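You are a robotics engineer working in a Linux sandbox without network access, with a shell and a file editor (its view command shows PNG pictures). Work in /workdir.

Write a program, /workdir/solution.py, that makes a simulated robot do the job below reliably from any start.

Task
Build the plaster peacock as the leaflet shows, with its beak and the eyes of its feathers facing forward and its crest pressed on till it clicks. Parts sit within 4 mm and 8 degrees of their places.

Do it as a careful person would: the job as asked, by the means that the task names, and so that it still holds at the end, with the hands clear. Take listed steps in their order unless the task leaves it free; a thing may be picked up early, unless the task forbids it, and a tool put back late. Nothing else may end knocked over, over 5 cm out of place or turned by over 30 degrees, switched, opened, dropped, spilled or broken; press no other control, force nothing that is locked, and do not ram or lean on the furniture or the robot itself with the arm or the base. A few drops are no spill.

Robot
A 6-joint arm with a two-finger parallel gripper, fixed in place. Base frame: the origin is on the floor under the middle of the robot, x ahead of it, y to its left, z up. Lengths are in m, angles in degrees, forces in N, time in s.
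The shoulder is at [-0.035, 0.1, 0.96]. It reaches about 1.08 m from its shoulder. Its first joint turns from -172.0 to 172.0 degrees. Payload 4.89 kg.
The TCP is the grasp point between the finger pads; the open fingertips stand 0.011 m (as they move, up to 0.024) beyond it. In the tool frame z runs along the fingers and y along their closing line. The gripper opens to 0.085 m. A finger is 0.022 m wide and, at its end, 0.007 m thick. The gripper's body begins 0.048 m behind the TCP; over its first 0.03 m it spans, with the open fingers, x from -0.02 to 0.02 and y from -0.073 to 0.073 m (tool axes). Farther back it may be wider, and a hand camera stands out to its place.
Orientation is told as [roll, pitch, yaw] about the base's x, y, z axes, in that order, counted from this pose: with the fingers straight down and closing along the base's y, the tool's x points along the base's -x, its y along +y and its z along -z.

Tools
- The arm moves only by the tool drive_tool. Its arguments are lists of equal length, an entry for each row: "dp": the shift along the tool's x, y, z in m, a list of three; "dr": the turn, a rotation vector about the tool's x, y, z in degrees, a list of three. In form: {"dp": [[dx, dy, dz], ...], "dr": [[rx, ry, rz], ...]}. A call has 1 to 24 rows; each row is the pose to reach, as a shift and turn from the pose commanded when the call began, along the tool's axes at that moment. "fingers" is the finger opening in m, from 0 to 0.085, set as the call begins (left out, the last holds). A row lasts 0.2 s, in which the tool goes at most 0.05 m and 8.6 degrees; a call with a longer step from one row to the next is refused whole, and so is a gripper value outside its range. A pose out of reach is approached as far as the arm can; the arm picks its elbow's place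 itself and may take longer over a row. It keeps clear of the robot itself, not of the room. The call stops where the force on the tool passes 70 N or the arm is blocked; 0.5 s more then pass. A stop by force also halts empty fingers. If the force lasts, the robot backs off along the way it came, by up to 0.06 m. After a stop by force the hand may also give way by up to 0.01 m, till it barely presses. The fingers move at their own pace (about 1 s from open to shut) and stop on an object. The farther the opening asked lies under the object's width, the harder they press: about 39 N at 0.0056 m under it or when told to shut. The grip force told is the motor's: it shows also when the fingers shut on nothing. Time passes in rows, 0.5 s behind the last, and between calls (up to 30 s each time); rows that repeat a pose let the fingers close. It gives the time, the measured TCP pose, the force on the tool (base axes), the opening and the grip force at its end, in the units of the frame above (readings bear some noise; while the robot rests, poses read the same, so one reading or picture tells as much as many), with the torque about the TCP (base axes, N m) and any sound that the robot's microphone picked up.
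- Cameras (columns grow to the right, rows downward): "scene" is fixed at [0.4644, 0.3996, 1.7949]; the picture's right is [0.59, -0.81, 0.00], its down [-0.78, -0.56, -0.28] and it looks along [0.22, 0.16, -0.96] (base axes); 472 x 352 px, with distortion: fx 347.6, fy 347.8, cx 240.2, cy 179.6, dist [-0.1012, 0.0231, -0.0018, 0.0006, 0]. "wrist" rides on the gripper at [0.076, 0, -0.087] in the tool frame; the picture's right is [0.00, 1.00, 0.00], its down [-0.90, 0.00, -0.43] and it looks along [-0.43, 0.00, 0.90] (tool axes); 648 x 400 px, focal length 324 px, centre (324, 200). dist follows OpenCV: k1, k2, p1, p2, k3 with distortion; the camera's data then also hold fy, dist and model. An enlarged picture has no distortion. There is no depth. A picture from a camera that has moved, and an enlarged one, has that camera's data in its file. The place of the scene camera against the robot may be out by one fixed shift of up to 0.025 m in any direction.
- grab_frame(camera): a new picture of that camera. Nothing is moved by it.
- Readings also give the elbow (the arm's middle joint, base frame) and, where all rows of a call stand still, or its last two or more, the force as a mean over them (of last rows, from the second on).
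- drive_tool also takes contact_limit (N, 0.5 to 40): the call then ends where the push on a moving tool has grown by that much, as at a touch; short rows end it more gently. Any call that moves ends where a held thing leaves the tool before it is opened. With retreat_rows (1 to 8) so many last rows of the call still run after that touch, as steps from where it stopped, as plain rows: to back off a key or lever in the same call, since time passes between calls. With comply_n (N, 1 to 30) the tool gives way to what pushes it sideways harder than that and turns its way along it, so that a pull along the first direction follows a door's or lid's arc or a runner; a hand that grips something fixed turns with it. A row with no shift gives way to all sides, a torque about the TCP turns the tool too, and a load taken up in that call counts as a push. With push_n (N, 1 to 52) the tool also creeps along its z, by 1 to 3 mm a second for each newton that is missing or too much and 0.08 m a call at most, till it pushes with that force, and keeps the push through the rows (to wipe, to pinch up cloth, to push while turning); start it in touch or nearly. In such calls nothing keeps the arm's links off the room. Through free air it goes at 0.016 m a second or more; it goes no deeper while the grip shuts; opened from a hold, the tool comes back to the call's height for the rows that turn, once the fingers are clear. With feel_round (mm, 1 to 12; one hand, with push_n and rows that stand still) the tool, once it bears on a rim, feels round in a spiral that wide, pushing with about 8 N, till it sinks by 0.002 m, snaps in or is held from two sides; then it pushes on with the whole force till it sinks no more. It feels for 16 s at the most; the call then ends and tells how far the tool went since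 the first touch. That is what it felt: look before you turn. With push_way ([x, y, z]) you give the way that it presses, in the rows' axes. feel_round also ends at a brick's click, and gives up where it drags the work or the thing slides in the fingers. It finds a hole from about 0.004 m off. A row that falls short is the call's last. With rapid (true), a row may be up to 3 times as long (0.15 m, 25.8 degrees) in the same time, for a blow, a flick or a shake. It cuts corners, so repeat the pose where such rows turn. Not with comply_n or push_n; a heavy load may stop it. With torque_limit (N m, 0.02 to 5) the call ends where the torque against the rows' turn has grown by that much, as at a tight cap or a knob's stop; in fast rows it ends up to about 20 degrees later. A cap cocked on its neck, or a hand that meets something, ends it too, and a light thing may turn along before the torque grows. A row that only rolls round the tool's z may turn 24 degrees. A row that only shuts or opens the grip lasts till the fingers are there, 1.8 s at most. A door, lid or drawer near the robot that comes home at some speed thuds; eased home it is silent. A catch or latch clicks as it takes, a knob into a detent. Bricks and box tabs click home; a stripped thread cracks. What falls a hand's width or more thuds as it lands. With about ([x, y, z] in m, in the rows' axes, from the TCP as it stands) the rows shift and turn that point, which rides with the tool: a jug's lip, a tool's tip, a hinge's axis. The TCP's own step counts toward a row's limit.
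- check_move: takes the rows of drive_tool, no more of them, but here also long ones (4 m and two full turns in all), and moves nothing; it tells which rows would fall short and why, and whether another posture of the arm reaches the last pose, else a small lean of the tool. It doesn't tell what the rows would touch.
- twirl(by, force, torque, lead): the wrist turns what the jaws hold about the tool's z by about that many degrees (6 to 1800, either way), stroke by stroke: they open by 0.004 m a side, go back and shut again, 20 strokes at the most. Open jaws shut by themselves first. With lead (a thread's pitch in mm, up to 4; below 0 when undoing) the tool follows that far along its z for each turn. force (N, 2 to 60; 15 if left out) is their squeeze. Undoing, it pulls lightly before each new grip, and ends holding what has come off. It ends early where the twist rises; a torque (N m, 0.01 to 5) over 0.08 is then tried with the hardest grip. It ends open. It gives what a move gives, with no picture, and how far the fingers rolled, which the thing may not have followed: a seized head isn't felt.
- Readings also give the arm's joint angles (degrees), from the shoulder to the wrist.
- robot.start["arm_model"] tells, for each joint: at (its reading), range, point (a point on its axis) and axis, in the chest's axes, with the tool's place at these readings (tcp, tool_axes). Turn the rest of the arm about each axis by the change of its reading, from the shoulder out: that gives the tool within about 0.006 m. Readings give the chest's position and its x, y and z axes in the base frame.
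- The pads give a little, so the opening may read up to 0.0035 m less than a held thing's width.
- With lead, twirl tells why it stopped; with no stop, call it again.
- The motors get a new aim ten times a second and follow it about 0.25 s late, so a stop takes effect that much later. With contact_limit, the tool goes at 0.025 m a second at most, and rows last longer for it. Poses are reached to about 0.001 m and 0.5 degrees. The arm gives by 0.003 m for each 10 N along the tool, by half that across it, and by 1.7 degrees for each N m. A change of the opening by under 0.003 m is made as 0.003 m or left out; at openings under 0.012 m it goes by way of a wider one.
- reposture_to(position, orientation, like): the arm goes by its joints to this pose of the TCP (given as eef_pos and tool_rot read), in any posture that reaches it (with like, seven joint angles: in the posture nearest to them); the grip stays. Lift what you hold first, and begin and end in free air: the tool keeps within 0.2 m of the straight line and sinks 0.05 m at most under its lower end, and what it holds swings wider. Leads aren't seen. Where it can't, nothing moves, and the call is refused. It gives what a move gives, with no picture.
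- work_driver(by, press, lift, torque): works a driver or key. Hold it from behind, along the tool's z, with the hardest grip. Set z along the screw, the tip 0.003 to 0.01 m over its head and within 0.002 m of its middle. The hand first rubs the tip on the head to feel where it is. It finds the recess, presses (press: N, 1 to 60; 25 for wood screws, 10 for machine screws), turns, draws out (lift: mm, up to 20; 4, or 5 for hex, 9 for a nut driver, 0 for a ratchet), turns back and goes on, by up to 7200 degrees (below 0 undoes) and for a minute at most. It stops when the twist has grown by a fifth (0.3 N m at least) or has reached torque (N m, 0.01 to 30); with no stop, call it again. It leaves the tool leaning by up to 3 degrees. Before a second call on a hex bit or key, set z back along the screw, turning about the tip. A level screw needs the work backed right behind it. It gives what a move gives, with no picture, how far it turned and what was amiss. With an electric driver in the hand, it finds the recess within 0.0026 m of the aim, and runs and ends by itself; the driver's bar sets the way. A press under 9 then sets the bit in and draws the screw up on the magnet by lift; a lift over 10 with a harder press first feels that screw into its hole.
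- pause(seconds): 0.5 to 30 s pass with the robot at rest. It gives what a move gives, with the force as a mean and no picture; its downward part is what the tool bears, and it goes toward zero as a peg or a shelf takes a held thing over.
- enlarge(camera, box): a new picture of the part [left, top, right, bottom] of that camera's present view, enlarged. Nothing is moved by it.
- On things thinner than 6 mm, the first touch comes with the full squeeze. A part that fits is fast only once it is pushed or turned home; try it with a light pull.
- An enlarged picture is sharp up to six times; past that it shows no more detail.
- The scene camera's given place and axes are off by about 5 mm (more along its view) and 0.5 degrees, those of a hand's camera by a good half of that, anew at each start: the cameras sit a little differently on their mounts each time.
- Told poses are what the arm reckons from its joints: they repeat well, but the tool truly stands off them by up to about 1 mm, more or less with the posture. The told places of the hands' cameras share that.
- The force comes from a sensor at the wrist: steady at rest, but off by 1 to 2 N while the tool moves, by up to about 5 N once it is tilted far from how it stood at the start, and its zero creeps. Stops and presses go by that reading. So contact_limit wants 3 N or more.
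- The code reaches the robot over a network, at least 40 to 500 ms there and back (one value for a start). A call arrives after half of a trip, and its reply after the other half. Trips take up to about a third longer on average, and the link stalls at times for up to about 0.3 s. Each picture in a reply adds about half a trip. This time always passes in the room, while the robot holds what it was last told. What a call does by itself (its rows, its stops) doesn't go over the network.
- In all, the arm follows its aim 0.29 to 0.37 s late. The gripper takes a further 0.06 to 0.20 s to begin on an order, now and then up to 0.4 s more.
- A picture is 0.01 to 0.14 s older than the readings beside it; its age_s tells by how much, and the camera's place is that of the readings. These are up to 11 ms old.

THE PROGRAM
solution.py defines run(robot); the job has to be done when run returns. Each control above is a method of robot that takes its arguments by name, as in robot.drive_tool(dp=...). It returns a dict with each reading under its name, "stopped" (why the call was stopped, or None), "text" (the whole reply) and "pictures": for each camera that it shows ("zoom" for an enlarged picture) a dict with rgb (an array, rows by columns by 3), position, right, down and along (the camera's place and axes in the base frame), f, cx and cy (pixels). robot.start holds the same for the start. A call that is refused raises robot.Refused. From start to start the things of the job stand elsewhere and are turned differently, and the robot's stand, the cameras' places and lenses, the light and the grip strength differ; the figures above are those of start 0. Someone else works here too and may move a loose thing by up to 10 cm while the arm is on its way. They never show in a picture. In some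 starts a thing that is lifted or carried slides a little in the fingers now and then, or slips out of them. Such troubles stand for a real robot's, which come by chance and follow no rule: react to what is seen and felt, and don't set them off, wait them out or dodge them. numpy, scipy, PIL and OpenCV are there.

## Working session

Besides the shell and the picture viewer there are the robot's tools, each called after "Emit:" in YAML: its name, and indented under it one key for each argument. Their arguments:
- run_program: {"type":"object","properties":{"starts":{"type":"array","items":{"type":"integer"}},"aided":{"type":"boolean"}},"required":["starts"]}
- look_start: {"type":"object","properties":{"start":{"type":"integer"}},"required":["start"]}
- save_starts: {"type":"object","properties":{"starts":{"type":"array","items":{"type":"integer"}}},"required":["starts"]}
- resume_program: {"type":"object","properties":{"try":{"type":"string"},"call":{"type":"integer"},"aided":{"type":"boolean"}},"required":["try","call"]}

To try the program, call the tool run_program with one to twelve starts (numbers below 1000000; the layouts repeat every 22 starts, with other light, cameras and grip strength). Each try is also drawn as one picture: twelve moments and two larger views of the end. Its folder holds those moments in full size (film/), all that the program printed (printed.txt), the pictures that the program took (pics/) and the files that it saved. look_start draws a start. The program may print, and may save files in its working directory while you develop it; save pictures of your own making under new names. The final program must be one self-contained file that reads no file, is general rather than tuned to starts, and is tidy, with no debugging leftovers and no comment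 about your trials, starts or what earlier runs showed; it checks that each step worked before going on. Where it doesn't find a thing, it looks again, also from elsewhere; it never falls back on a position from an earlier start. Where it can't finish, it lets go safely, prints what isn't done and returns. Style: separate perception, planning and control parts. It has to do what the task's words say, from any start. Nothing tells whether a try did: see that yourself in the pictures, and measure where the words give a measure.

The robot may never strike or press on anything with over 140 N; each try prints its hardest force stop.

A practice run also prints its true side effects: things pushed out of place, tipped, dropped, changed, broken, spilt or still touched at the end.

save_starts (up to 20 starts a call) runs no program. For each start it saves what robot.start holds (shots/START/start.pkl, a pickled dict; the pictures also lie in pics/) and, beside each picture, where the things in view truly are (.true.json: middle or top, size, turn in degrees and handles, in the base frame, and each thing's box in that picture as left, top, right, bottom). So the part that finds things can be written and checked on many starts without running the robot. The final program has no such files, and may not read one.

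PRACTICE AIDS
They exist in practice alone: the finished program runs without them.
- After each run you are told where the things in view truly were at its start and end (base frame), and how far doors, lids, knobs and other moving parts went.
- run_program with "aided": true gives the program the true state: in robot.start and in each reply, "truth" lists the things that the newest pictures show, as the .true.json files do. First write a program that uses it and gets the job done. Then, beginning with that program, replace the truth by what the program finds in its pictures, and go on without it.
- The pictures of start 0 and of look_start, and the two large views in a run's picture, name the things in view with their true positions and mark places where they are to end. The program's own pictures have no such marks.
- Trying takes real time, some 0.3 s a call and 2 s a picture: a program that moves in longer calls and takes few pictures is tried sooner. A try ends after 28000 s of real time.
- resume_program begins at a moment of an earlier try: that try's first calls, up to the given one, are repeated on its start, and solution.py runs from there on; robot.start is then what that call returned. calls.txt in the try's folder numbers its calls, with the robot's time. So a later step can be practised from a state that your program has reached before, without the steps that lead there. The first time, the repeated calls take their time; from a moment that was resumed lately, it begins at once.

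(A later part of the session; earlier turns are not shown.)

```bash
cd /workdir && sed -n 160,190p src/b_kit.py; cat src/c2_world.py src/c3_find.py
```

```text
def make_block():
    pieces = [Piece("wood", box_corners((-120, -35, 29.9), (120, 35, 30)), slack=MM),
              Piece("side", box_corners((-120, -35, 0), (120, 35, 29.9)), traced=False)]
    for x in (socket[0, 3] / MM for socket in BLOCK_SOCKETS):
        pieces.append(Piece("dark", box_corners((x - 4.5, -4.5, 30), (x + 4.5, 4.5, 30.03))))
    return Kind("block", "wood", pieces, spacing=6 * MM)


def make_leaflet():
    board = [(x, y + thickness, z) for x in (-210, 210) for y, z in ((0, 0), (135, 265)) for thickness in (0, 3)]
    stand = box_corners((-210, 3, 0), (210, 193, 3))
    pieces = [Piece("white", board, slack=2 * MM), Piece("white", stand, traced=False)]
    return Kind("leaflet", "white", pieces, spacing=10 * MM)


PLINTH, BODY, NECK, CREST = make_plinth(), make_body(), make_neck(), make_crest()
BLOCK, LEAFLET = make_block(), make_leaflet()
GREEN, YELLOW, PINK, PURPLE = (make_feather(paint) for paint in ("green", "yellow", "pink", "purple"))


def fan_socket(number):
    return FAN @ turn("y", number * SOCKET_STEP) @ shift(z=FAN_RADIUS * MM - SOCKET_DEPTH)


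# A step of the leaflet: what goes on what, where, and how far it slides in.
Step = namedtuple("Step", "kind host places depth")
STEPS = [Step(GREEN, PLINTH, [fan_socket(-3), fan_socket(3)], SOCKET_DEPTH),
         Step(YELLOW, PLINTH, [fan_socket(-2), fan_socket(2)], SOCKET_DEPTH),
         Step(PINK, PLINTH, [fan_socket(-1), fan_socket(1)], SOCKET_DEPTH),
         Step(PURPLE, PLINTH, [fan_socket(0)], SOCKET_DEPTH),


# ============================================================================
# Perception: what is known of the table and the things on it
# ============================================================================

class Table:
    """Maps of the table's top: its outline, and where it is bare or bears known things."""

    CELL, REACH = 4 * MM, 1.4

    def __init__(self):
        self.outline = self.usable = np.zeros((int(2 * self.REACH / self.CELL),) * 2, bool)

    def places(self):
        along = (np.arange(len(self.usable)) + 0.5) * self.CELL - self.REACH
        return np.stack(np.meshgrid(along, along, indexing="ij"), -1)

    def cells(self, points):
        index = np.clip(((points[..., :2] + self.REACH) / self.CELL).astype(int), 0, len(self.usable) - 1)
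        return index[..., 0], index[..., 1]

    def look_up(self, layer, points):
        return layer[self.cells(points)]

    def room(self, things):
        """For each cell the distance to the table's edge or to the nearest of the things."""
        free = self.usable.astype(np.uint8)
        for thing in things:
            outline = np.column_stack(self.cells(moved(thing.pose, thing.kind.points))[::-1]).astype(np.int32)
            cv2.fillConvexPoly(free, cv2.convexHull(outline), 0)
        return cv2.distanceTransform(free, cv2.DIST_L2, cv2.DIST_MASK_PRECISE) * self.CELL


class World:
    """The things that have been found, the table, and the height of its top."""

    def __init__(self):
        self.things, self.table, self.level = [], Table(), None

    def all_of(self, kind):
        return [thing for thing in self.things if thing.kind is kind]

    def one_of(self, kind):
        return next(iter(self.all_of(kind)), None)

    def without(self, *left_out):
        return [thing for thing in self.things if thing not in left_out]

    def riders(self, host):
        """The things that are plugged into a host, and those on them."""
        direct = [thing for thing in self.things if thing.seat and thing.seat.host is host]
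        return direct + [rider for thing in direct for rider in self.riders(thing)]

    def put(self, thing, pose):
        """Gives a thing a new pose, and takes what is plugged into it along."""
        for rider in self.riders(thing):
            rider.pose = pose @ inverse(thing.pose) @ rider.pose
        thing.pose = pose

    def built_in(self, thing):
        return bool(thing.seat) and (thing.seat.host.kind is PLINTH or self.built_in(thing.seat.host))

    def vacant(self, pose, mover=None):
        return not any(thing.seat and np.linalg.norm(thing.pose[:3, 3] - pose[:3, 3]) < 8 * MM
                       for thing in self.without(mover))

    def block_seats(self):
        return [Seat(block, socket @ turn("z", yaw), BLOCK_DEPTH) for block in self.all_of(BLOCK)
                for socket in BLOCK_SOCKETS for yaw in (0, 90, 180, 270)]

    def open_places(self, step):
        return [place for place in step.places
                if not any(thing.seat and thing.seat.place is place for thing in self.things)]

    def open_steps(self):
        return [step for step in STEPS if self.open_places(step)]

    def spares(self, step):
        """The parts for a step that are not in their places; only those on the plinth, if there are such."""
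        spares = [thing for thing in self.all_of(step.kind)
                  if not (thing.seat and any(thing.seat.place is place for place in step.places))]
        return [thing for thing in spares if self.built_in(thing)] or spares


# ============================================================================
# Perception: finding things in pictures
# ============================================================================

Blob = namedtuple("Blob", "pixel area")


def silhouettes(picture, things, paints=None):
    """Where the things should show, with a narrow border; with `paints` only these pieces and the printed leaflet."""
    mask = np.zeros(picture.size[::-1], np.uint8)
    for thing in things + picture.hand:
        border = min(int(6 * MM * picture.pixels_per_metre(thing.middle)) + 2, 24)
        for piece in thing.kind.pieces:
            points = moved(thing.pose, piece.points)
            ahead = moved(inverse(picture.camera), points)[:, 2].mean() > 0.01
            if ahead and (paints is None or piece.paint in paints or thing.kind is LEAFLET):
                outline = cv2.convexHull(picture.project(points).astype(np.int32))
                cv2.fillConvexPoly(mask, outline, 1)
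                cv2.polylines(mask, [outline], True, 1, border)
    return mask > 0


def strange_blobs(picture, paint, things):
    """Patches of a paint that none of the things accounts for, the largest first."""
    mask = (picture.mask(paint) & ~silhouettes(picture, things, HUES)).astype(np.uint8)
    mask = cv2.morphologyEx(mask, cv2.MORPH_OPEN, np.ones((2, 2), np.uint8), anchor=(0, 0))
    _, _, stats, centres = cv2.connectedComponentsWithStats(mask)
    blobs = [Blob(centre + 1.5, area) for centre, area in zip(centres[1:], stats[1:, cv2.CC_STAT_AREA]) if area > 11]
    return sorted(blobs, key=lambda blob: -blob.area)


def sightings(picture, kind, world):
    """Points over the table where a patch of paint could be a thing of this kind, the likeliest first."""
    found = []
    for blob in strange_blobs(picture, kind.paint, world.things):
        point = picture.on_level(blob.pixel, world.level + kind.painted_centre[2] / 2)
        share = blob.area / picture.pixels_per_metre(point) ** 2 / kind.painted_area
        if 0.2 < share < 4 and world.table.look_up(world.table.outline, point) and picture.shows(blob.pixel, 8):
            found.append((abs(math.log(share)), point))
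    return [point for _, point in sorted(found, key=lambda pair: pair[0])]


class Patch:
    """A coarse grid of pixels round a point, for comparing guesses at a thing with what the picture shows."""

    def __init__(self, picture, kind, point, others):
        self.picture, self.kind = picture, kind
        middle, half = picture.project(point), 1.25 * kind.radius * picture.pixels_per_metre(point)
        grid = np.linspace(-half, half, 44)
        pixels = middle + np.stack(np.meshgrid(grid, grid), -1).reshape(-1, 2)
        pixels = pixels[picture.shows(pixels)]
        self.pixels, self.depths = pixels, picture.first_hits(pixels, others + picture.hand)[0]
        hsv = cv2.cvtColor(picture.colours(pixels[None]), cv2.COLOR_RGB2HSV)[0]
        self.seen = {piece.paint: shows_paint(piece.paint, hsv) for piece in kind.pieces}
        cells, free = tuple(pixels.astype(int).T[::-1]), ~silhouettes(picture, others, HUES)
        painted = np.any([picture.mask(paint) for paint in self.seen if paint in HUES], axis=0)
        painted = cv2.morphologyEx(painted.astype(np.uint8), cv2.MORPH_CLOSE, np.ones((5, 5), np.uint8))
        labels = cv2.connectedComponents(painted * free)[1][cells] * picture.mask(kind.paint)[cells]
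        votes = np.bincount(labels, (labels > 0) / (np.sum((pixels - middle) ** 2, axis=1) / half ** 2 + 0.03), 2)
        self.free, self.own = free[cells], labels == max(votes.argmax(), 1)

    def paints(self, pose):
        depths, _, paints = self.picture.first_hits(self.pixels, [Thing(self.kind, pose)])
        return np.where(depths < self.depths, paints, "")

    def centred(self, pose):
        """The pose shifted over the table till its paint lies where the picture has it."""
        drawn = (self.paints(pose) == self.kind.paint) & self.free
        if not drawn.any() or not self.own.any():
            return pose
        height = moved(pose, self.kind.painted_centre)[2]
        here, there = (self.picture.on_level(self.pixels[mask].mean(0), height) for mask in (drawn, self.own))
        return rigid(position=there - here) @ pose

    def agreement(self, pose):
        """The share of the pixels in which the thing at this pose shows as the picture has it."""
        paints = self.paints(pose)
        plain = (paints != "") & (paints != self.kind.paint) & ~self.seen[self.kind.paint]
        exact = np.any([(paints == paint) & seen for paint, seen in self.seen.items()], axis=0)
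        return (exact.sum() + 0.6 * (plain & ~exact).sum()) / max(((paints != "") | self.own).sum(), 1)


def on_table(thing, pictures, others, reaches=(6 * MM, 3 * MM, 1.5 * MM, 1 * MM), spread=8 * MM):
    """Fits a thing that rests on something level."""
    upright = thing.kind.turned and abs(thing.pose[2, 2]) > 0.9
    spreads = (spread, spread, 0.4 * MM, 0.3, 0.3, 0.01 if upright else min(8, 70 * spread / thing.kind.radius))
    return fit(thing, pictures, others, spreads, reaches, rigid(position=thing.middle))


def recognise(kind, picture, point, level, others):
    """The thing of this kind that shows round a point, resting at a level, and its score from 0 to 1."""
    patch, pixel, guesses = Patch(picture, kind, point, others), picture.project(point), []
    for rest in kind.rests[:1] if kind is PLINTH else kind.rests:
        for yaw in range(0, 15 if kind.turned and abs(rest[2, 2]) > 0.9 else 360, 15):
            pose = standing(0, 0, level, yaw) @ rest
            centre = moved(pose, kind.painted_centre)
            pose = patch.centred(rigid(position=picture.on_level(pixel, centre[2]) - centre) @ pose)
            guesses.append((patch.agreement(pose), pose))
    starts = []
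    for _, pose in sorted(guesses, key=lambda guess: -guess[0]):
        if len(starts) < 5 and all(gap(pose, other)[1] > 40 for other in starts):
            starts.append(pose)
    results = []

    def refine(start):
        thing = Thing(kind, start)
        match = on_table(thing, [picture], others)
        results.append((patch.agreement(thing.pose), match, thing))
        most = max(20, *(match.expected for _, match, _ in results))
        return max(results, key=lambda result: result[0] + result[1].evidence / most / 3)

    _, _, best = [refine(start) for start in starts][-1]
    agreement, match, best = refine(kind.laid(best.pose @ turn("z", 180), moved(best.pose, kind.points)[:, 2].min()))
    return best, (agreement + match.share) / 2


def find_plinth(pictures):
    """The plinth, from pictures taken at several places; None if it is in fewer than two of them."""
    marks = [(blob, picture) for picture in pictures for blob in strange_blobs(picture, PLINTH.paint, [])[:3]]
    pairs = sorted(itertools.combinations(marks, 2), key=lambda pair: -min(blob.area for blob, _ in pair))
    for (blob, picture), (other_blob, other) in pairs:
        if other is picture:
            continue
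        rays = np.c_[picture.rays(blob.pixel), -other.rays(other_blob.pixel)]
        base = other.camera[:3, 3] - picture.camera[:3, 3]
        depths = np.linalg.lstsq(rays, base, rcond=None)[0]
        share = blob.area * (depths[0] / picture.f) ** 2 / PLINTH.painted_area
        if np.linalg.norm(rays @ depths - base) > 20 * MM or depths.min() < 0.1 or not 0.25 < share < 3:
            continue
        point = picture.camera[:3, 3] + rays[:, 0] * depths[0]
        plinth, _ = recognise(PLINTH, picture, point, point[2] - PLINTH.painted_centre[2], [])
        spread = (20 * MM, 20 * MM, 20 * MM, 0.01, 0.01, 8)
        fit(plinth, pictures, [], spread, np.array([16, 12, 8, 5, 3]) * MM)
        if Patch(picture, PLINTH, point, []).agreement(plinth.pose) > 0.6:
            return plinth
    return None


def map_table(world, pictures):
    """Learns the table's colour round the plinth and marks where its top is; returns each picture's bare pixels."""
    table = world.table
    places = np.dstack([table.places(), np.full(table.usable.shape, world.level)])
    around = abs(np.linalg.norm(places - world.one_of(PLINTH).pose[:3, 3], axis=-1) - 0.17) < 0.04
    seen, bare, masks = np.zeros_like(around), np.zeros_like(around), []
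    for picture in pictures:
        pixels = picture.project(places)
        cells = tuple(np.clip(pixels, 0, picture.size - 1).astype(int).transpose(2, 0, 1)[::-1])
        visible = picture.shows(pixels) & ~silhouettes(picture, world.things)[cells]
        hsv = cv2.cvtColor(picture.rgb, cv2.COLOR_RGB2HSV)
        samples = hsv[cells][visible & around]
        if len(samples) > 200:
            hue, saturation, _ = np.median(samples[samples[:, 1] >= np.median(samples[:, 1])], axis=0)
        masks.append((abs(hsv[..., 0] - hue) < 16) & (hsv[..., 1] > 0.62 * saturation))
        seen, bare = seen | visible, bare | (visible & masks[-1][cells])
    speck = np.ones((4, 4), np.uint8)
    _, labels = cv2.connectedComponents(cv2.morphologyEx(bare.astype(np.uint8), cv2.MORPH_OPEN, speck))
    top = np.isin(labels, labels[around & (labels > 0)])
    outline = np.zeros(top.shape, np.uint8)
    cv2.fillConvexPoly(outline, cv2.convexHull(np.argwhere(top)[:, ::-1].astype(np.int32)), 1)
    table.outline = outline > 0
    table.usable = table.outline & (cv2.morphologyEx((seen & ~bare).astype(np.uint8), cv2.MORPH_OPEN, speck) == 0)
    return masks


def find_leaflet(world, pictures, bare_masks):
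    """The leaflet, by the edges of its board against the bare table; None if there are none such."""
    table, corners = world.table, LEAFLET.pieces[0].points
    width, up = corners[:, 0].max(), unit(corners[corners[:, 2].argmax()] * (0, 1, 1))
    rim = [((x, 0, 0), up) for x in np.linspace(-0.95, 0.95, 20) * width]
    rim += [(up * along + (side * width, 0, 0), (-side, 0, 0)) for along in np.linspace(0.02, 0.16, 8) for side in (-1, 1)]
    points, inward = (np.array(column, float) for column in zip(*rim))
    probes = np.stack([points + 13 * MM * inward, points - 13 * MM * inward])
    edge = cv2.morphologyEx(table.usable.astype(np.uint8), cv2.MORPH_GRADIENT, np.ones((3, 3), np.uint8)) > 0
    edge[1::2] = edge[:, 1::2] = False
    feet = np.c_[table.places()[edge], np.full(edge.sum(), world.level)]
    open_masks = [~silhouettes(picture, world.things) for picture in pictures]
    best, best_pose = 0.0, None
    for yaw in range(0, 360, 3):
        places = feet[table.look_up(table.outline, feet + moved(turn("z", yaw), (0, 0.06, 0)))]
        scores = np.zeros(len(places))
        for picture, bare, clear in zip(pictures, bare_masks, open_masks):
            pixels = picture.project(places[:, None, None] + moved(turn("z", yaw), probes))
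            columns, rows = np.moveaxis(np.clip(pixels, 0, picture.size - 1).astype(int), -1, 0)
            valid, is_bare = (picture.shows(pixels) & clear[rows, columns]).all(1), bare[rows, columns]
            scores += (valid & ~is_bare[:, 0] & is_bare[:, 1]).mean(1) - (valid & is_bare[:, 0]).mean(1)
        if scores.max(initial=0) > best:
            best, best_pose = scores.max(), standing(*places[scores.argmax()], yaw)
    if best < 0.6:
        return None
    leaflet = Thing(LEAFLET, best_pose)
    on_table(leaflet, pictures, world.things, np.array([16, 10, 6]) * MM)
    return leaflet


def seat_in_blocks(world, pictures, held=None):
    """Seats the standing feathers in their drying blocks, which are looked for under them where need be."""
    for feather in [thing for thing in world.without(held) if thing.kind.name == "feather" and thing.pose[2, 2] > 0.9]:
        if world.built_in(feather):
            continue
        if not block_seat(world, feather):
            tried = []
            for socket, yaw in itertools.product(BLOCK_SOCKETS, (0, 90)):
                block = Thing(BLOCK, feather.pose @ turn("z", yaw) @ inverse(socket))
                share = on_table(block, pictures, world.things, np.array([14, 8, 4, 3]) * MM).share
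                holds = np.linalg.norm((block.pose @ socket - feather.pose)[:3, 3]) < 10 * MM
                tried.append((share * holds, block))
            share, block = max(tried, key=lambda pair: pair[0])
            if share > 0.55:
                overlapped = [old for old in world.all_of(BLOCK) if gap(old.pose, block.pose)[0] < 0.12]
                world.things = world.without(*overlapped) + [block]
        feather.seat = block_seat(world, feather)
        feather.pose = feather.seat.pose if feather.seat else feather.pose


def block_seat(world, feather):
    near = [seat for seat in world.block_seats() if gap(seat.pose, feather.pose)[0] < 10 * MM]
    return min(near, key=lambda seat: gap(seat.pose, feather.pose)[1], default=None)


def fit_seated(thing, pictures, others, heights=(0.0,)):
    """Fits a thing in its seat, which it may not have reached the bottom of."""
    seat, home, results = thing.seat, thing.home(), []
    for height in heights:
        thing.pose = home @ shift(z=height)
        spread = (0.7 * MM, 0.7 * MM, (0.4 if seat.host.kind is BLOCK else 3) * MM, 2, 2, 0.01 if thing.kind.turned else 2)
        results.append((fit(thing, pictures, others, spread, pivot=home @ shift(z=seat.depth * 0.7)), thing.pose))
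    match, thing.pose = max(results, key=lambda result: result[0].evidence)
    return match


def fit_held(thing, pivot, picture, others, firm=False):
    """Fits a thing between the pads, where it may have slid or swung; `firm` says that its depth there is known."""
    start, results = thing.pose, []
    spread = (2 * MM, 0.5 * MM, (0.2 if firm else 1.5) * MM, 1, 3, 0.01 if thing.kind.turned else 1)
    guesses = itertools.product((0,) if firm else (0, 6, 12, 18), (0, -5, 5, -10, 10, -17, 17, -25, 25))
    for doubt, slide, swing in sorted((slide / 150 + abs(swing) / 100, slide, swing) for slide, swing in guesses):
        thing.pose = pivot @ turn("y", swing) @ shift(z=slide * MM) @ inverse(pivot) @ start
        match = fit(thing, [picture], others, spread, np.array([6, 3, 1.5, 0.8, 0.6]) * MM, pivot)
        tip = thing.kind.name == "feather" and match.at_foot >= 2
        results.append((match.share + 0.5 * tip - 0.1 * bool(doubt) - doubt, match, thing.pose))
        if match.share + 0.2 * tip > 0.9:
            break
    _, match, thing.pose = max(results, key=lambda result: result[0])
    return match
```

```bash
cd /workdir && cat src/d1_motion.py src/e_control.py src/f_rig.py
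```

```text
# ============================================================================
# Planning: the arm's joints, clearances and paths
# ============================================================================

SHOULDER = np.array([0.06, 0.0, 0.96])
UPPER_ARM, FOREARM, SIDE_STEP, WRIST, TOOL = 0.425, 0.392, 0.134, 0.1, 0.242
FLANGE = rigid([[-1, 0, 0], [0, 0, 1], [0, 1, 0]])
JOINT_RANGES = np.array([(-165, -90, 16, -60, 25, -171), (165, 107, 150, 265, 155, 171)])
AMPLE = 20 * MM


def joints_for(tool, slack=0.0):
    """The joint angles, elbow up, that put the tool there; None where it is out of reach."""
    wrist = tool[:3, 3] - TOOL * tool[:3, 2] - SHOULDER
    span = math.hypot(wrist[0], wrist[1])
    if span < 1.5 * SIDE_STEP:
        return None
    pan = math.degrees(math.atan2(wrist[1], wrist[0]) - math.asin(SIDE_STEP / span))
    back = turn("z", -pan)[:3, :3]
    axes, wrist = back @ tool[:3, :3], back @ wrist
    pitch, swing = math.atan2(-axes[0, 2], -axes[2, 2]), math.acos(min(max(axes[1, 2], -1), 1))
    out, up = wrist[0] - WRIST * math.cos(pitch), wrist[2] + WRIST * math.sin(pitch)
    cosine = (out ** 2 + up ** 2 - UPPER_ARM ** 2 - FOREARM ** 2) / (2 * UPPER_ARM * FOREARM)
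    if abs(cosine) > 1:
        return None
    elbow = math.acos(cosine)
    lift = math.atan2(out, up) - math.atan2(FOREARM * math.sin(elbow), UPPER_ARM + FOREARM * cosine)
    side = np.array([math.cos(pitch), 0, -math.sin(pitch)]) @ axes
    joints = np.r_[pan, np.degrees([lift, elbow, lift + elbow - pitch, swing, math.atan2(side[1], -side[0])])]
    return joints if ((joints > JOINT_RANGES[0] - slack) & (joints < JOINT_RANGES[1] + slack)).all() else None


def arm_line(joints):
    """Points along the middle of the arm, from the shoulder to the wrist."""
    lift, fore, pitch = np.radians([joints[1], joints[1] + joints[2], joints[1] + joints[2] - joints[3]])
    links = [(0, 0, 0), (UPPER_ARM * np.sin(lift), 0, UPPER_ARM * np.cos(lift)),
             (FOREARM * np.sin(fore), 0, FOREARM * np.cos(fore)), (0, SIDE_STEP, 0),
             (WRIST * np.cos(pitch), 0, -WRIST * np.sin(pitch))]
    return SHOULDER + moved(turn("z", joints[0]), np.cumsum(links, axis=0))


def tool_at(joints):
    return (rigid(position=arm_line(joints)[-1]) @ turn("z", joints[0]) @ turn("y", joints[1] + joints[2] - joints[3])
            @ turn("x", -joints[4]) @ turn("y", joints[5]) @ FLANGE @ shift(z=TOOL))


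def box_distances(points, boxes):
    """From each point to the nearest of the boxes."""
    outside = np.maximum(np.maximum(boxes[0] - points[:, None], points[:, None] - boxes[1]), 0)
    return np.sqrt(np.einsum("ijk,ijk->ij", outside, outside).min(1))


class Room:
    """The table and the things on it, for telling how far the arm keeps off them (AMPLE at most)."""

    CELL = 24 * MM

    def __init__(self, things, level):
        self.level = level
        self.points = np.vstack([[(0, 0, -1)]] + [moved(thing.pose, thing.kind.skin) for thing in things])
        grid = np.floor(self.points / self.CELL)
        _, first, self.cell_of = np.unique(grid @ (1e6, 1e3, 1), return_index=True, return_inverse=True)
        self.cells = (grid[first] + 0.5) * self.CELL

    def tree(self):
        return cKDTree(self.points)

    def over_table(self, tool, opening):
        """The pads may come nearer to the table than the rest of the hand."""
        low, high = hand_boxes(round(opening, 3))
        lowest = np.minimum(low * tool[2, :3], high * tool[2, :3]).sum(1) + tool[2, 3] - self.level
        return min(AMPLE, lowest[2:].min(), 2 * lowest[:2].min() + 2 * MM)

    def round_hand(self, tool, opening):
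        boxes, back = hand_boxes(round(opening, 3)), inverse(tool)
        cells = moved(back, self.cells)
        close = np.linalg.norm(cells - (0.01, 0, -0.08), axis=1) < 0.19
        close[close] = box_distances(cells[close], boxes) < AMPLE + self.CELL * 0.87
        near = moved(back, self.points[close[self.cell_of]])
        return box_distances(near, boxes).min(initial=self.over_table(tool, opening))

    def round_arm(self, tool, joints):
        line = np.r_[arm_line(joints)[1:], moved(tool, [(0, 0, -0.2)])]
        links, offsets = np.diff(line, axis=0), self.cells[:, None] - line[:-1]
        shares = np.clip((offsets * links).sum(2) / (links * links).sum(1), 0, 1)
        nearest = np.linalg.norm(offsets - shares[..., None] * links, axis=2).min()
        return min(nearest - self.CELL / 2, line[:, 2].min() - self.level) - 0.068

    def round_thing(self, kind, pose):
        """Leaves the table out."""
        return min(AMPLE, self.tree.query(moved(pose, kind.skin), distance_upper_bound=AMPLE)[0].min())

    def hides(self, point, eye, margin):
        """Whether something stands in the line of sight to a point on a thing."""
        line = point + np.outer(np.arange(0.025, 0.15, 2 * MM), unit(eye - point))
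        return self.tree.query(line, distance_upper_bound=AMPLE)[0].min() < margin

    def round_robot(self, joints, opening, load=None):
        """`load` is the kind of a held thing and its pose in the tool frame."""
        tool = tool_at(joints)
        free = min(self.round_hand(tool, opening), self.round_arm(tool, joints))
        if load and free > 0:
            kind, pose = load[0], tool @ load[1]
            free = min(free, self.round_thing(kind, pose), moved(pose, kind.points)[:, 2].min() - self.level)
        return free


def joint_rows(start, end, stride):
    """Joint angles on the straight way between two postures; the tool moves `stride` at most from each to the next."""
    tools = [tool_at(joints) for joints in np.linspace(start, end, 7)]
    longest = max(max(far, angle * 0.0054) for far, angle in map(gap, tools, tools[1:]))
    return np.linspace(start, end, int(6.3 * longest / stride) + 2)[1:]


def raised(tool, height):
    """The posture with the tool that much higher, drawn in toward the shoulder as far as need be."""
    inward = unit((SHOULDER - tool[:3, 3]) * (1, 1, 0))
    postures = (joints_for(rigid(position=UP * height + inward * draw) @ tool, 5) for draw in np.arange(0, 0.3, 0.02))
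    return next((joints for joints in postures if joints is not None), None)


def plan_path(room, start, goal, opening, load=None):
    """The postures to pass on the way between two poses of the tool, the goal's last.

    The way keeps well off all things, and an empty hand crosses high, as far as that can be had.
    """
    ends = [joints_for(start, 12), joints_for(goal, 3)]
    if ends[0] is None or ends[1] is None:
        raise NoWay("a pose is out of reach")
    tight = [(tool[:3, 3], room.round_robot(joints, opening, load)) for tool, joints in zip((start, goal), ends)]

    def clear(*postures):
        for joints in (row for a, b in zip(postures, postures[1:]) for row in joint_rows(a, b, 14 * MM)):
            at = tool_at(joints)[:3, 3]
            if at[2] < room.level + floor and min(math.dist(at[:2], end[:2]) for end, _ in tight) > 0.07:
                return False
            need = min(margin, *(0.7 * free + margin * 5 * math.dist(at, end) for end, free in tight)) - MM
            if room.round_robot(joints, opening, load) < need:
                return False
        return True

    def escapes(tool, end):
        for back, height in itertools.product((0, 0.04, 0.09), (0, 0.04, 0.08, 0.13, 0.2, 0.3)):
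            way = [raised(tool @ shift(z=-back), up) for up in sorted({0, height})]
            if all(joints is not None for joints in way) and (not back or margin < AMPLE) and clear(end, *way):
                yield 1.2 * back + height, way

    for margin, floor in ((AMPLE, 0.0 if load else 0.15), (12 * MM, 0.0), (6 * MM, 0.0)):
        if clear(*ends):
            return ends[1:]
        ways = [sorted(escapes(tool, end), key=lambda way: way[0]) for tool, end in zip((start, goal), ends)]
        for (_, out), (_, home) in sorted(itertools.product(*ways), key=lambda pair: pair[0][0] + pair[1][0]):
            if clear(out[-1], home[-1]):
                return [*out, *home[::-1], ends[1]]
        for (_, out), (_, home) in itertools.product(ways[0][-2:], ways[1][-2:]):
            above = [np.r_[way[-1][0], -5, 90, 85, 90, way[-1][5]] for way in (out, home)]
            if clear(out[-1], *above, home[-1]):
                return [*out, *above, *home[::-1], ends[1]]
    raise NoWay("no free path")


def view_pose(target, distance, bearing, tilt, roll=0.0):
    """The tool pose whose camera looks at the target along a bearing, `tilt` degrees from straight down."""
    camera = standing(*target, bearing) @ turn("y", 180 - tilt) @ turn("z", 90 + roll) @ shift(z=-distance)
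    return camera @ inverse(CAMERA)


def around_shoulder(reach, azimuth, height):
    return moved(standing(*SHOULDER[:2], height, azimuth), (reach, 0, 0))


def overviews(azimuth, level):
    """Three high views that cover the table within reach, round a direction from the shoulder."""
    for side in (-1, 0, 1):
        target = around_shoulder(0.9, azimuth + 17 * side, level)
        sight = target - around_shoulder(0.42, azimuth + 30 * side, level + 0.53)
        yield view_pose(target, np.linalg.norm(sight), heading(sight), lean(-unit(sight)))


def close_views(azimuth, level):
    """Steeper views, from other sides, into what the overviews leave hidden."""
    for reach, side, swing in ((0.85, 0, 0), (0.85, 22, -45), (0.85, -22, 45), (0.85, -22, -25), (0.85, 22, 25),
                               (0.62, 35, 0), (0.62, 0, 0), (0.62, -35, 0), (0.8, 0, 70), (0.8, 0, -70)):
        yield view_pose(around_shoulder(reach, azimuth + side, level), 0.42, azimuth + side + swing, 24)


def calibration_views(target):
    """Views of a point from several sides and distances, two of them rolled."""
    azimuth = heading(target - SHOULDER)
    for distance, swing, tilt, roll in ((0.25, 0, 30, 0), (0.3, -60, 35, 0), (0.4, 0, 35, -80), (0.3, 60, 35, 0),
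                                        (0.3, 0, 30, 80)):
        yield view_pose(target, distance, azimuth + swing, tilt, roll)


def inspection_views(plinth):
    """Views of the peacock, those from its front first."""
    target, backward = moved(plinth.pose, (0, 0.02, 0.11)), heading(plinth.pose[:, 1])
    for swing, tilt, rolls in ((25, 50, [0]), (-25, 50, [0]), (0, 35, [0, 180]), (55, 40, [0, 180]), (-55, 40, [0, 180]),
                               (155, 45, [0]), (-155, 45, [0]), (90, 30, [0]), (-90, 30, [0]), (180, 15, [0])):
        poses = [view_pose(target, 0.3, backward + swing, tilt, roll) for roll in rolls]
        yield next((pose for pose in poses if joints_for(pose) is not None), poses[0])


# ============================================================================
# Control: the arm, the fingers and the hand's camera
# ============================================================================

SQUEEZE = 3.3 * MM
HOLDING, FIRM = 4.0, 12.0


class Arm:
    """Moves the tool. Rows are counted from the measured pose, so each call also takes up what the last one lacked."""

    def __init__(self, robot):
        self.robot, self.correction, self.clicked = robot, np.eye(4), False
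        self.note(robot.start)
        self.mount = inverse(self.pose) @ told_camera(robot.start["pictures"]["wrist"])

    def note(self, reply):
        axes = Rotation.from_euler("xyz", reply["tool_rot"], degrees=True).as_matrix() * (-1, 1, -1)
        self.pose, self.width = rigid(axes, reply["eef_pos"]), reply["gripper_width"]
        self.squeeze, self.force = reply["finger_force"], np.array(reply.get("mean force", reply["force"]))
        self.clicked |= bool(re.search("heard:.*(snap|click)", reply["text"]))
        return reply["stopped"]

    def follow(self, poses, **options):
        """Runs through the poses, a row for each; returns why it was stopped, or None."""
        for first in range(0, len(poses), 22):
            steps = np.array([untwist(inverse(self.pose) @ pose) for pose in poses[first:first + 22]])
            try:
                stopped = self.note(self.robot.drive_tool(dp=steps[:, :3].tolist(), dr=steps[:, 3:].tolist(), **options))
            except self.robot.Refused as refusal:
                raise Trouble(f"a move was refused: {refusal}") from refusal
            if stopped:
                return stopped
        return None

    def line(self, goal, stride=15 * MM, **options):
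        far, angle = gap(self.pose, goal)
        count = int(max(far / stride, angle / 4)) + 1
        return self.follow([between(self.pose, goal, row / count) for row in range(1, count + 1)] + [goal], **options)

    def sweep(self, postures, **options):
        """Goes by the joints through the postures, halting at each."""
        for posture in postures:
            start = joints_for(self.pose, 30)
            if abs(posture - start).max() < 0.5:
                continue
            rows = joint_rows(start, posture, 36 * MM)
            rows = [(start + rows[0]) / 2, *rows[:-1], posture - (rows[0] - start) / 3, posture, posture]
            stopped = self.follow([tool_at(joints) for joints in rows], **options)
            if stopped or gap(self.pose, tool_at(posture))[0] > 10 * MM:
                raise Trouble(f"the arm was held up: {stopped or 'it fell short'}")

    def fingers(self, opening):
        self.note(self.robot.drive_tool(dp=[[0, 0, 0]] * 2, dr=[[0, 0, 0]] * 2, fingers=opening))

    def pinch(self, width):
        """Grips gently enough for plaster; the fingers are told to shut only where they are too weak for that."""
        for opening in (width - SQUEEZE, width - 2 * SQUEEZE):
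            self.fingers(opening)
            if self.squeeze > FIRM:
                return
        if self.width > opening + SQUEEZE:
            self.fingers(width + 3 * SQUEEZE)
            self.fingers(0.0)

    def picture(self, points=None, box=(0, 0, 648, 400)):
        """A picture of the hand's camera, enlarged to the points if some are given."""
        if points is not None:
            local = moved(inverse(self.pose @ self.mount @ self.correction), points)
            flat = np.clip((324, 200) + 324 * local[:, :2] / np.maximum(local[:, 2:], 0.02), 0, (648, 400))
            half = np.clip(((np.ptp(flat, axis=0) + 12) / (648, 400)).max(), 1 / 6, 1) * np.array([324, 200])
            middle = np.clip((flat.min(0) + flat.max(0)) / 2, half, (648, 400) - half)
            box = (*(middle - half), *(middle + half))
        data = self.robot.enlarge(camera="wrist", box=[int(round(edge)) for edge in box])["pictures"]["zoom"]
        hand = Thing(hand_kind(round(self.width, 3)), self.pose)
        return Picture(data, self.pose @ self.mount, self.correction, hand)


class Rig:
    """The arm among the things, and the thing that it holds."""

    def __init__(self, robot):
        self.arm, self.world = Arm(robot), World()
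        self.held = self.grip = None

    def track(self):
        """Moves the held thing along with the tool; it is given up for lost when the pads press on nothing."""
        if self.held and (self.arm.squeeze < HOLDING or self.arm.width < 3 * MM):
            lost, self.held = self.held, None
            self.world.things.remove(lost)
            raise Trouble(f"the {lost} has slipped out of the fingers")
        if self.held:
            self.held.pose = self.arm.pose @ inverse(self.grip.tool)

    def adopt(self, pose):
        """Takes note that the held thing has come to this pose between the pads."""
        self.held.pose, self.grip = pose, self.grip.with_tool(inverse(pose) @ self.arm.pose)

    def go(self, tool, opening=None):
        """Travels to a pose on a free path; empty fingers may take a new opening on the way."""
        load = self.held and (self.held.kind, inverse(self.grip.tool))
        room = Room(self.world.without(self.held), self.world.level)
        postures = plan_path(room, self.arm.pose, tool, max(opening or 0, self.arm.width), load)
        if opening and abs(opening - self.arm.width) > 3 * MM:
            self.arm.fingers(opening)
        try:
            self.arm.sweep(postures)
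        finally:
            self.track()

    def nose(self, tool, stride, limit):
        """Goes straight to a pose; tells whether it touched something with `limit` newtons on the way."""
        touched = self.arm.line(tool, stride, contact_limit=limit)
        self.track()
        return bool(touched)

    def look(self, points=None):
        return self.arm.picture(points)

    def views(self, poses):
        """Goes to each of the poses that it can get to."""
        for pose in poses:
            try:
                self.go(pose, None if self.held else WIDEST)
            except NoWay:
                continue
            yield pose
```

```bash
cd /workdir && cat src/d2_grips.py
```

```text
# ============================================================================
# Planning: grips, and how to bring a part to its seat
# ============================================================================

STAND_OFF = 55 * MM
HOVER, AIM = 25 * MM, 7 * MM


class Grip:
    """The tool's pose in a thing's frame, the thing's width between the pads, and where they touch it (tool frame)."""

    def __init__(self, kind, tool, width, touch, cost):
        self.kind, self.tool, self.width, self.touch, self.cost = kind, tool, width, touch, cost
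        self.opening, self.plan = min(width + 22 * MM, WIDEST), self

    def with_tool(self, tool):
        """The same grip as it has turned out in the hand."""
        grip = Grip(self.kind, tool, self.width, self.touch, self.cost)
        grip.plan = self.plan
        return grip

    def shows_peg(self):
        """Whether the camera has a good view of the thing's peg, if it has one."""
        camera = (self.tool @ CAMERA)[:3, 3]
        to_peg = unit(camera * (1, 1, 0)) * 3.5 * MM + UP * 2 * MM - camera
        depth = min(piece.ray_depths(camera, unit(to_peg)[None])[0] for piece in self.kind.pieces)
        in_view = unit(to_peg) @ (self.tool @ CAMERA)[:3, 2] > 0.92
        return not self.kind.pegged or (in_view and depth > np.linalg.norm(to_peg) - 12 * MM)

    def can_aim(self, room, pose, depth, margin=4 * MM):
        """Whether the camera can watch the thing's peg, if it has one, enter a seat."""
        eye = (pose @ shift(z=depth + AIM) @ self.tool @ CAMERA)[:3, 3]
        rim = unit((self.tool @ CAMERA)[:3, 3] * (1, 1, 0)) * 4 * MM + UP * (depth + AIM / 2)
        return not self.kind.pegged or (self.shows_peg and not room.hides(moved(pose, rim), eye, margin))

    def poses(self, pose, way_out):
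        """Tool poses at a thing: gripping it, backed off from it, and drawing it out."""
        tool = pose @ self.tool
        return [tool, rigid(position=way_out) @ tool, tool @ shift(z=-STAND_OFF),
                rigid(position=way_out / 2) @ tool, tool @ shift(z=-STAND_OFF / 2)]

    def clearances(self, room, poses):
        yield room.round_hand(poses[0], self.width)
        for tool in poses:
            yield room.round_hand(tool, self.opening)


@functools.lru_cache(maxsize=None)
def grips_of(kind):
    """All grips in which the pads close squarely on a pinch and nothing else of the hand touches."""
    grips = []
    for pinch, side in itertools.product(kind.pinches, (1, -1)):
        line = side * np.array(pinch.line, float)
        down = unit(line * line[2] - UP)
        base = rigid(np.c_[np.cross(line, down), line, down], np.array(pinch.middle) * MM)
        for angle, (rank, (x, z)) in itertools.product(range(-180, 180, 10), enumerate(pinch.spots)):
            tool = base @ turn("y", angle) @ shift(-x * MM, 0, -z * MM)
            local = moved(inverse(tool), kind.skin)
            between_pads = local[(abs(local[:, 0]) < 11 * MM) & (abs(local[:, 2] - 4 * MM) < 19 * MM), 1]
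            width, offset = np.ptp(between_pads), (between_pads.max() + between_pads.min()) / 2
            cost = pinch.cost + 0.1 * rank + 0.6 * min(abs(angle) / 45, 2) ** 2
            grip = Grip(kind, tool @ shift(y=offset), width, shift(x * MM, 0, z * MM), cost)
            local = local - (0, offset, 0)
            passing = np.vstack([local + UP * back for back in (0, 0.02, 0.04)])
            if (abs(offset) < 2 * MM and width < WIDEST - 10 * MM
                    and box_distances(local, hand_boxes(round(width, 3))[:, 2:]).min() > 1.5 * MM
                    and box_distances(passing, hand_boxes(round(grip.opening, 3))).min() > 4 * MM):
                grips.append(grip)
    return sorted(grips, key=lambda grip: grip.cost)


class Stop:
    """A pose in which a thing rests, on the table or in a seat."""

    def __init__(self, pose, seat=None, cost=0.0):
        self.pose, self.seat, self.cost = pose, seat, cost
        self.way_out = pose[:3, 2] * (seat.depth + HOVER) if seat else UP * 1.5 * HOVER


def berth_merit(room, grip, pose, way_out, least, slack=0.0):
    """How well the arm can grip a thing at a pose and draw it out; None if it keeps less than `least` off things."""
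    downward = -pose[2, :3] @ grip.tool[:3, 2]
    if downward < 0.4 or room.over_table(pose @ grip.tool, grip.width) < least:
        return None
    poses = grip.poses(pose, way_out)
    postures = list(itertools.takewhile(lambda joints: joints is not None, (joints_for(p, slack) for p in poses)))
    if len(postures) < len(poses) or np.ptp(postures, axis=0).max() > 60:
        return None
    free = AMPLE
    for clearance in itertools.chain(grip.clearances(room, poses), map(room.round_arm, poses[:3], postures)):
        free = min(free, clearance)
        if free < least:
            return None
    return min(free / (12 * MM), 1) + min(np.min(postures, axis=0)[2], 36) / 40 + downward


Pick = namedtuple("Pick", "detours merit grip pose")
Slide = namedtuple("Slide", "grip poses blockers")


class Transfer:
    """Ways to bring a thing to one of the seats, if need be by putting it down and gripping it anew.

    Without seats the goal is any rest that keeps away from the things in `keep_free`.
    """

    def __init__(self, world, thing, seats=(), keep_free=()):
        self.world, self.thing, self.keep_free = world, thing, list(keep_free)
        self.room, self.berths = Room(world.without(thing), world.level), {}
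        self.later_room = Room(world.without(thing) + self.keep_free, world.level)
        self.goals = [Stop(seat.pose, seat) for seat in seats] or self.rests

    def berth(self, grip, stop, taking=False):
        """The merit of a grip at a stop and the thing's pose there, or None."""
        if (grip, stop) not in self.berths:
            self.berths[grip, stop] = max(self._berths(grip, stop, taking), key=lambda berth: berth[0], default=None)
        return self.berths[grip, stop]

    def _berths(self, grip, stop, taking):
        """A grip that is only planned has to meet higher demands than the one that the hand has."""
        least, slack = (4 * MM, 0) if grip is grip.plan else (2 * MM, 3)
        if stop.seat and not taking and (stop.seat.host.kind is PLINTH and grip.cost > 1.9
                                         or not grip.plan.can_aim(self.room, stop.pose, stop.seat.depth, least)):
            return
        room = self.room if taking or stop.seat else self.later_room
        for pose in grip.kind.spun(stop.pose):
            merit = berth_merit(room, grip, pose, stop.way_out, least, slack)
            if merit is not None:
                yield merit - stop.cost, pose

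    def rests(self):
        """Where the thing can be put down for a while."""
        kind, world = self.thing.kind, self.world
        if kind.name == "feather":
            return [Stop(seat.pose, seat) for seat in world.block_seats() if world.vacant(seat.pose, self.thing)]
        rests = kind.rests if self.thing.pose[2, 2] < 0.7 else kind.rests[:1]
        return [Stop(standing(x, y, world.level, yaw) @ rest, cost=cost + (rest is not rests[0]))
                for x, y, cost in free_spots(world, self.thing, self.keep_free) for rest in rests
                for yaw in range(0, 30 if kind.turned and rest is rests[0] else 360, 30)]

    def stages(self):
        """The goals, then the rests that are one grip away from these, and so on."""
        stops = self.goals
        for _ in range(2):
            yield stops
            onward = (grip for grip in grips_of(self.thing.kind) if any(self.berth(grip, stop) for stop in stops))
            onward = list(itertools.islice(onward, 12 if stops is self.goals and self.thing.pose[2, 2] > 0.7 else None))
            stops = [rest for rest in self.rests if any(self.berth(grip, rest) for grip in onward)]
        yield stops

    def best(self, offers):
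        """From (merit, grip) pairs the best that leads on: how many rests it needs, its merit, grip and stop."""
        for detours, stops in enumerate(self.stages()):
            options = []
            for merit, grip in sorted(offers, key=lambda offer: -offer[0]):
                berths = [(berth, stop) for stop in stops if (berth := self.berth(grip, stop))]
                if berths:
                    (there, pose), stop = max(berths, key=lambda pair: pair[0][0])
                    options.append((detours, merit + there, grip, Stop(pose, stop.seat)))
                if len(options) == 8:
                    break
            if options:
                return max(options, key=lambda option: option[1])
        return None

    def pick(self, avoid=()):
        """The best way from where the thing lies: rests needed, merit, grip, and the thing's pose for that grip."""
        here = Stop(self.thing.pose, self.thing.seat)
        offers = [(berth[0] - grip.cost - sum(grip is bad for bad in avoid), grip) for grip in grips_of(self.thing.kind)
                  if (berth := self.berth(grip, here, taking=True))]
        best = self.best(offers)
        return best and Pick(*best[:3], self.berth(best[2], here, taking=True)[1])

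    def drop(self, grip):
        """The stop to bring the thing to in the grip that it has; any rest where none leads on."""
        best = self.best([(0, grip)]) or Transfer(self.world, self.thing, (), self.keep_free).best([(0, grip)])
        return best and best[3]


def plan_press(world, crest):
    """How to set the shut fingertips on top of the crest, as upright as can be."""
    room = Room(world.without(crest), world.level)
    for tilt in (0, 10, 20):
        options = []
        for spin, side in itertools.product(range(0, 360, 15), (1, -1)):
            tool = standing(0, 0, CREST.corners[-1, 2], spin) @ turn("y", 180 + side * tilt) @ shift(z=-fingertip(0))
            grip = Grip(CREST, tool, 0.0, np.eye(4), 0.0)
            merit = berth_merit(room, grip, crest.pose, UP * HOVER, 4 * MM)
            options += [] if merit is None else [(merit, grip)]
        if options:
            return max(options, key=lambda option: option[0])[1]
    raise NoWay("there is no way to press the crest")


def blockers_of(world, thing, seats, keep_free):
    """The loose parts without any one of which the thing could be brought to one of the seats."""
    blockers = []
    for other in world.without(thing):
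        if other.kind.pinches and other.kind is not PLINTH and not world.built_in(other):
            emptier = copy.copy(world)
            emptier.things = world.without(other)
            blockers += [other] if Transfer(emptier, thing, seats, keep_free).pick() else []
    return blockers


def stranded_parts(world):
    """The small parts that can be taken up now, but not once the steps before theirs are done."""
    site, built, stranded = world.one_of(PLINTH).pose, [], []
    for step, part in finished_layout():
        thing = next(iter(world.spares(step)), None)
        if thing and thing.kind.name != "feather" and not thing.seat:
            gone = {other.kind for other in built}
            room = Room([other for other in world.without(thing) if other.kind not in gone] + built, world.level)
            if not any(berth_merit(room, grip, pose, UP * HOVER, 7 * MM, -3) is not None
                       for grip in grips_of(thing.kind) for pose in thing.kind.spun(thing.pose)):
                stranded += [thing] if Transfer(world, thing, (), peacock_at(site)).pick() else []
        built.append(Thing(part.kind, site @ part.pose))
    return stranded


def free_spots(world, thing, keep_free, count=3):
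    """Roomy places on the table within easy reach: x, y and a cost."""
    room = world.table.room(world.without(thing) + keep_free)
    places = world.table.places().reshape(-1, 2)
    reach = np.linalg.norm(places - SHOULDER[:2], axis=1)
    costs = (12 * np.maximum(0.11 - room.ravel(), 0) + 8 * np.maximum(abs(reach - 0.66) - 0.14, 0)
             + 0.5 * np.linalg.norm(places - thing.middle[:2], axis=1))
    costs[room.ravel() < thing.kind.radius + 10 * MM] = np.inf
    spots = []
    while len(spots) < count and np.isfinite(costs.min()):
        spots.append((*places[costs.argmin()], costs.min()))
        costs[np.linalg.norm(places - spots[-1][:2], axis=1) < 0.12] = np.inf
    return spots


# ============================================================================
# Planning: where the plinth has to stand for the arm to reach all its seats
# ============================================================================

def finished_layout():
    """All parts with their poses on the plinth, in the order of the steps."""
    poses, layout = {PLINTH: np.eye(4)}, []
    for step in STEPS:
        for place in step.places:
            poses[step.kind] = poses[step.host] @ place
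            layout.append((step, Thing(step.kind, poses[step.kind])))
    return layout


def peacock_at(site):
    """The plinth and all its parts, as they would stand at a site."""
    return [Thing(PLINTH, site)] + [Thing(part.kind, site @ part.pose) for _, part in finished_layout()]


@functools.lru_cache(maxsize=None)
def seat_grips(index):
    """Good grips for a part of the finished layout that keep the hand off the earlier parts, with the part's pose."""
    layout = finished_layout()
    step, part = layout[index]
    earlier = [other for at, (its, other) in enumerate(layout) if at < index or (at > index and its is step)]
    room, found = Room(earlier + [Thing(PLINTH, np.eye(4))], 0.0), []
    for grip, pose in itertools.product(grips_of(step.kind), step.kind.spun(part.pose)[::2]):
        poses = grip.poses(pose, pose[:3, 2] * (step.depth + HOVER))
        if grip.cost < 0.5 and grip.can_aim(room, pose, step.depth) and poses[0][2, 2] < -0.4 and all(
                clearance > 5 * MM for clearance in grip.clearances(room, poses)):
            found.append((grip, pose))
    return found[:24]


class Site:
    """Tells whether the rest of the peacock can be built with the plinth at a pose, and how to slide it there."""

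    STRIDE, SWING, SPAN = 15 * MM, 10, 16

    def __init__(self, world, ignored=()):
        self.world, self.plinth = world, world.one_of(PLINTH)
        self.loose = [thing for thing in world.without(self.plinth, *ignored) if not world.built_in(thing)]
        self.tasks = []
        for index, (step, _) in enumerate(finished_layout()):
            if world.open_places(step):
                gone = {part.kind for _, part in finished_layout()[:index + 1]}
                gone -= {step.kind} if len(world.open_places(step)) > 1 else set()
                around = [thing for thing in self.loose if thing.kind not in gone]
                self.tasks.append((index, step, Room(around, world.level)))

    def serves(self, site, least, slack):
        for task in list(self.tasks):
            index, step, room = task
            options = [(grip, site @ pose) for grip, pose in seat_grips(index)]
            pose = options[0][1]
            way_out = pose[:3, 2] * (step.depth + HOVER)
            if (all(berth_merit(room, grip, at, way_out, least, slack) is None for grip, at in options) or
                    min(room.round_thing(step.kind, at) for at in (pose, rigid(position=way_out) @ pose)) < least):
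                self.tasks.sort(key=lambda other: other is not task)
                return False
        return True

    def slide(self, least, slack, longest):
        """The grip and the plinth's poses on the shortest slide to a place that serves, or None."""
        table, start = self.world.table, self.plinth.pose
        if self.serves(start, least, slack):
            return None, [start]
        room, rim = table.room(self.loose), PLINTH.pieces[2].points
        rim = rim[rim[:, 2] == 0]

        def pose_of(state):
            return standing(*(start[:3, 3] + (state[0] * self.STRIDE, state[1] * self.STRIDE, 0)),
                            heading(start[:, 0]) + state[2] * self.SWING)

        def clearance(state):
            return table.look_up(room, moved(pose_of(state), rim)).min()

        shifts, swings = np.arange(-self.SPAN, self.SPAN + 1), np.arange(-18, 19)
        offsets = np.stack(np.meshgrid(shifts, shifts, indexing="ij"), -1)[:, :, None] * self.STRIDE
        free = np.stack([table.look_up(room, moved(pose_of((0, 0, swing)), rim)[:, :2] + offsets).min(-1)
                         for swing in swings], -1)
        margin = min(9 * MM, clearance((0, 0, 0)) - MM)
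        states = np.stack(np.meshgrid(shifts, shifts, swings, indexing="ij"), -1).reshape(-1, 3)
        lengths, parents = shortest_ways(free > margin, 1 + 60 * np.maximum(AMPLE - free, 0), len(states) // 2)
        around, built = Room(self.loose, self.world.level), self.world.riders(self.plinth)
        riders = [(thing.kind, inverse(start) @ thing.pose) for thing in built]
        grips = [grip for grip in grips_of(PLINTH)
                 if berth_merit(Room(built, self.world.level), grip, start, UP * MM, 4 * MM, 30) is not None]
        for node in np.argsort(lengths):
            if lengths[node] * self.STRIDE > longest or not grips:
                return None
            if node == len(states) // 2 or states[node, :2].sum() % 2 or free.flat[node] < 9 * MM:
                continue
            if self.serves(pose_of(states[node]), least, slack):
                way = [node]
                while parents[way[0]] >= 0:
                    way.insert(0, parents[way[0]])
                poses = [pose_of(state) for state in straightened(
                    states[way], lambda state: clearance(state) >= min(free.flat[way].min(), 15 * MM) - 0.5 * MM)]
                if all(around.round_thing(kind, pose @ place) > 8 * MM for pose in poses for kind, place in riders):
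                    grip = next((grip for grip in grips if can_slide(around, grip, poses)), None)
                    if grip:
                        return grip, poses
        return None


def shortest_ways(open_cells, weights, source):
    """Dijkstra's lengths and parents over the open cells of a grid."""
    numbers = np.arange(open_cells.size).reshape(open_cells.shape)
    padded = np.pad(np.where(open_cells, numbers, -1), 1, constant_values=-1)
    links = []
    for step in itertools.product((-1, 0, 1), repeat=3):
        others = np.roll(padded, step, (0, 1, 2))[1:-1, 1:-1, 1:-1]
        linked = open_cells & (others >= 0) & any(step)
        links.append((weights[linked] * np.linalg.norm(step), others[linked], numbers[linked]))
    costs, sources, targets = map(np.concatenate, zip(*links))
    return dijkstra(coo_matrix((costs, (sources, targets)), (numbers.size,) * 2).tocsr(),
                    indices=source, return_predecessors=True)


def straightened(way, allowed):
    """States half a cell apart along a way through a grid, with its corners cut where that is allowed."""
    states, at = [way[0]], 0
    while at < len(way) - 1:
        for to in range(len(way) - 1, at, -1):
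            line = np.linspace(way[at], way[to], 2 * abs(way[to] - way[at]).max() + 1)[1:]
            if to == at + 1 or all(map(allowed, line)):
                break
        states.extend(line)
        at = to
    return states


def can_slide(room, grip, poses):
    tools = [pose @ grip.tool for pose in poses]
    if any(berth_merit(room, grip, pose, UP * 5 * MM, 6 * MM) is None for pose in (poses[0], poses[-1])):
        return False
    postures = [joints_for(tool) for tool in tools]
    return (all(joints is not None for joints in postures) and abs(np.diff(postures, axis=0)).max() < 30
            and all(room.round_robot(joints, grip.width) > 5 * MM for joints in postures)
            and Room([], room.level).round_hand(tools[0], grip.opening) > 5 * MM)


def plan_slide(world):
    """The grip, the plinth's poses on its way, and the parts to clear away first; None if all can or must stay."""
    if Site(world).serves(world.one_of(PLINTH).pose, 6 * MM, 0):
        return None
    small = [thing for thing in world.things if thing.kind in (BODY, NECK, CREST) and not thing.seat]
    for least, slack, longest in ((11 * MM, -6, 0.3), (8 * MM, -2, 0.7)):
        for count in range(len(small) + 1):
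            for ignored in itertools.combinations(small, count):
                slide = Site(world, ignored).slide(least, slack, longest)
                if slide:
                    return Slide(*slide, list(ignored))
    return None
```

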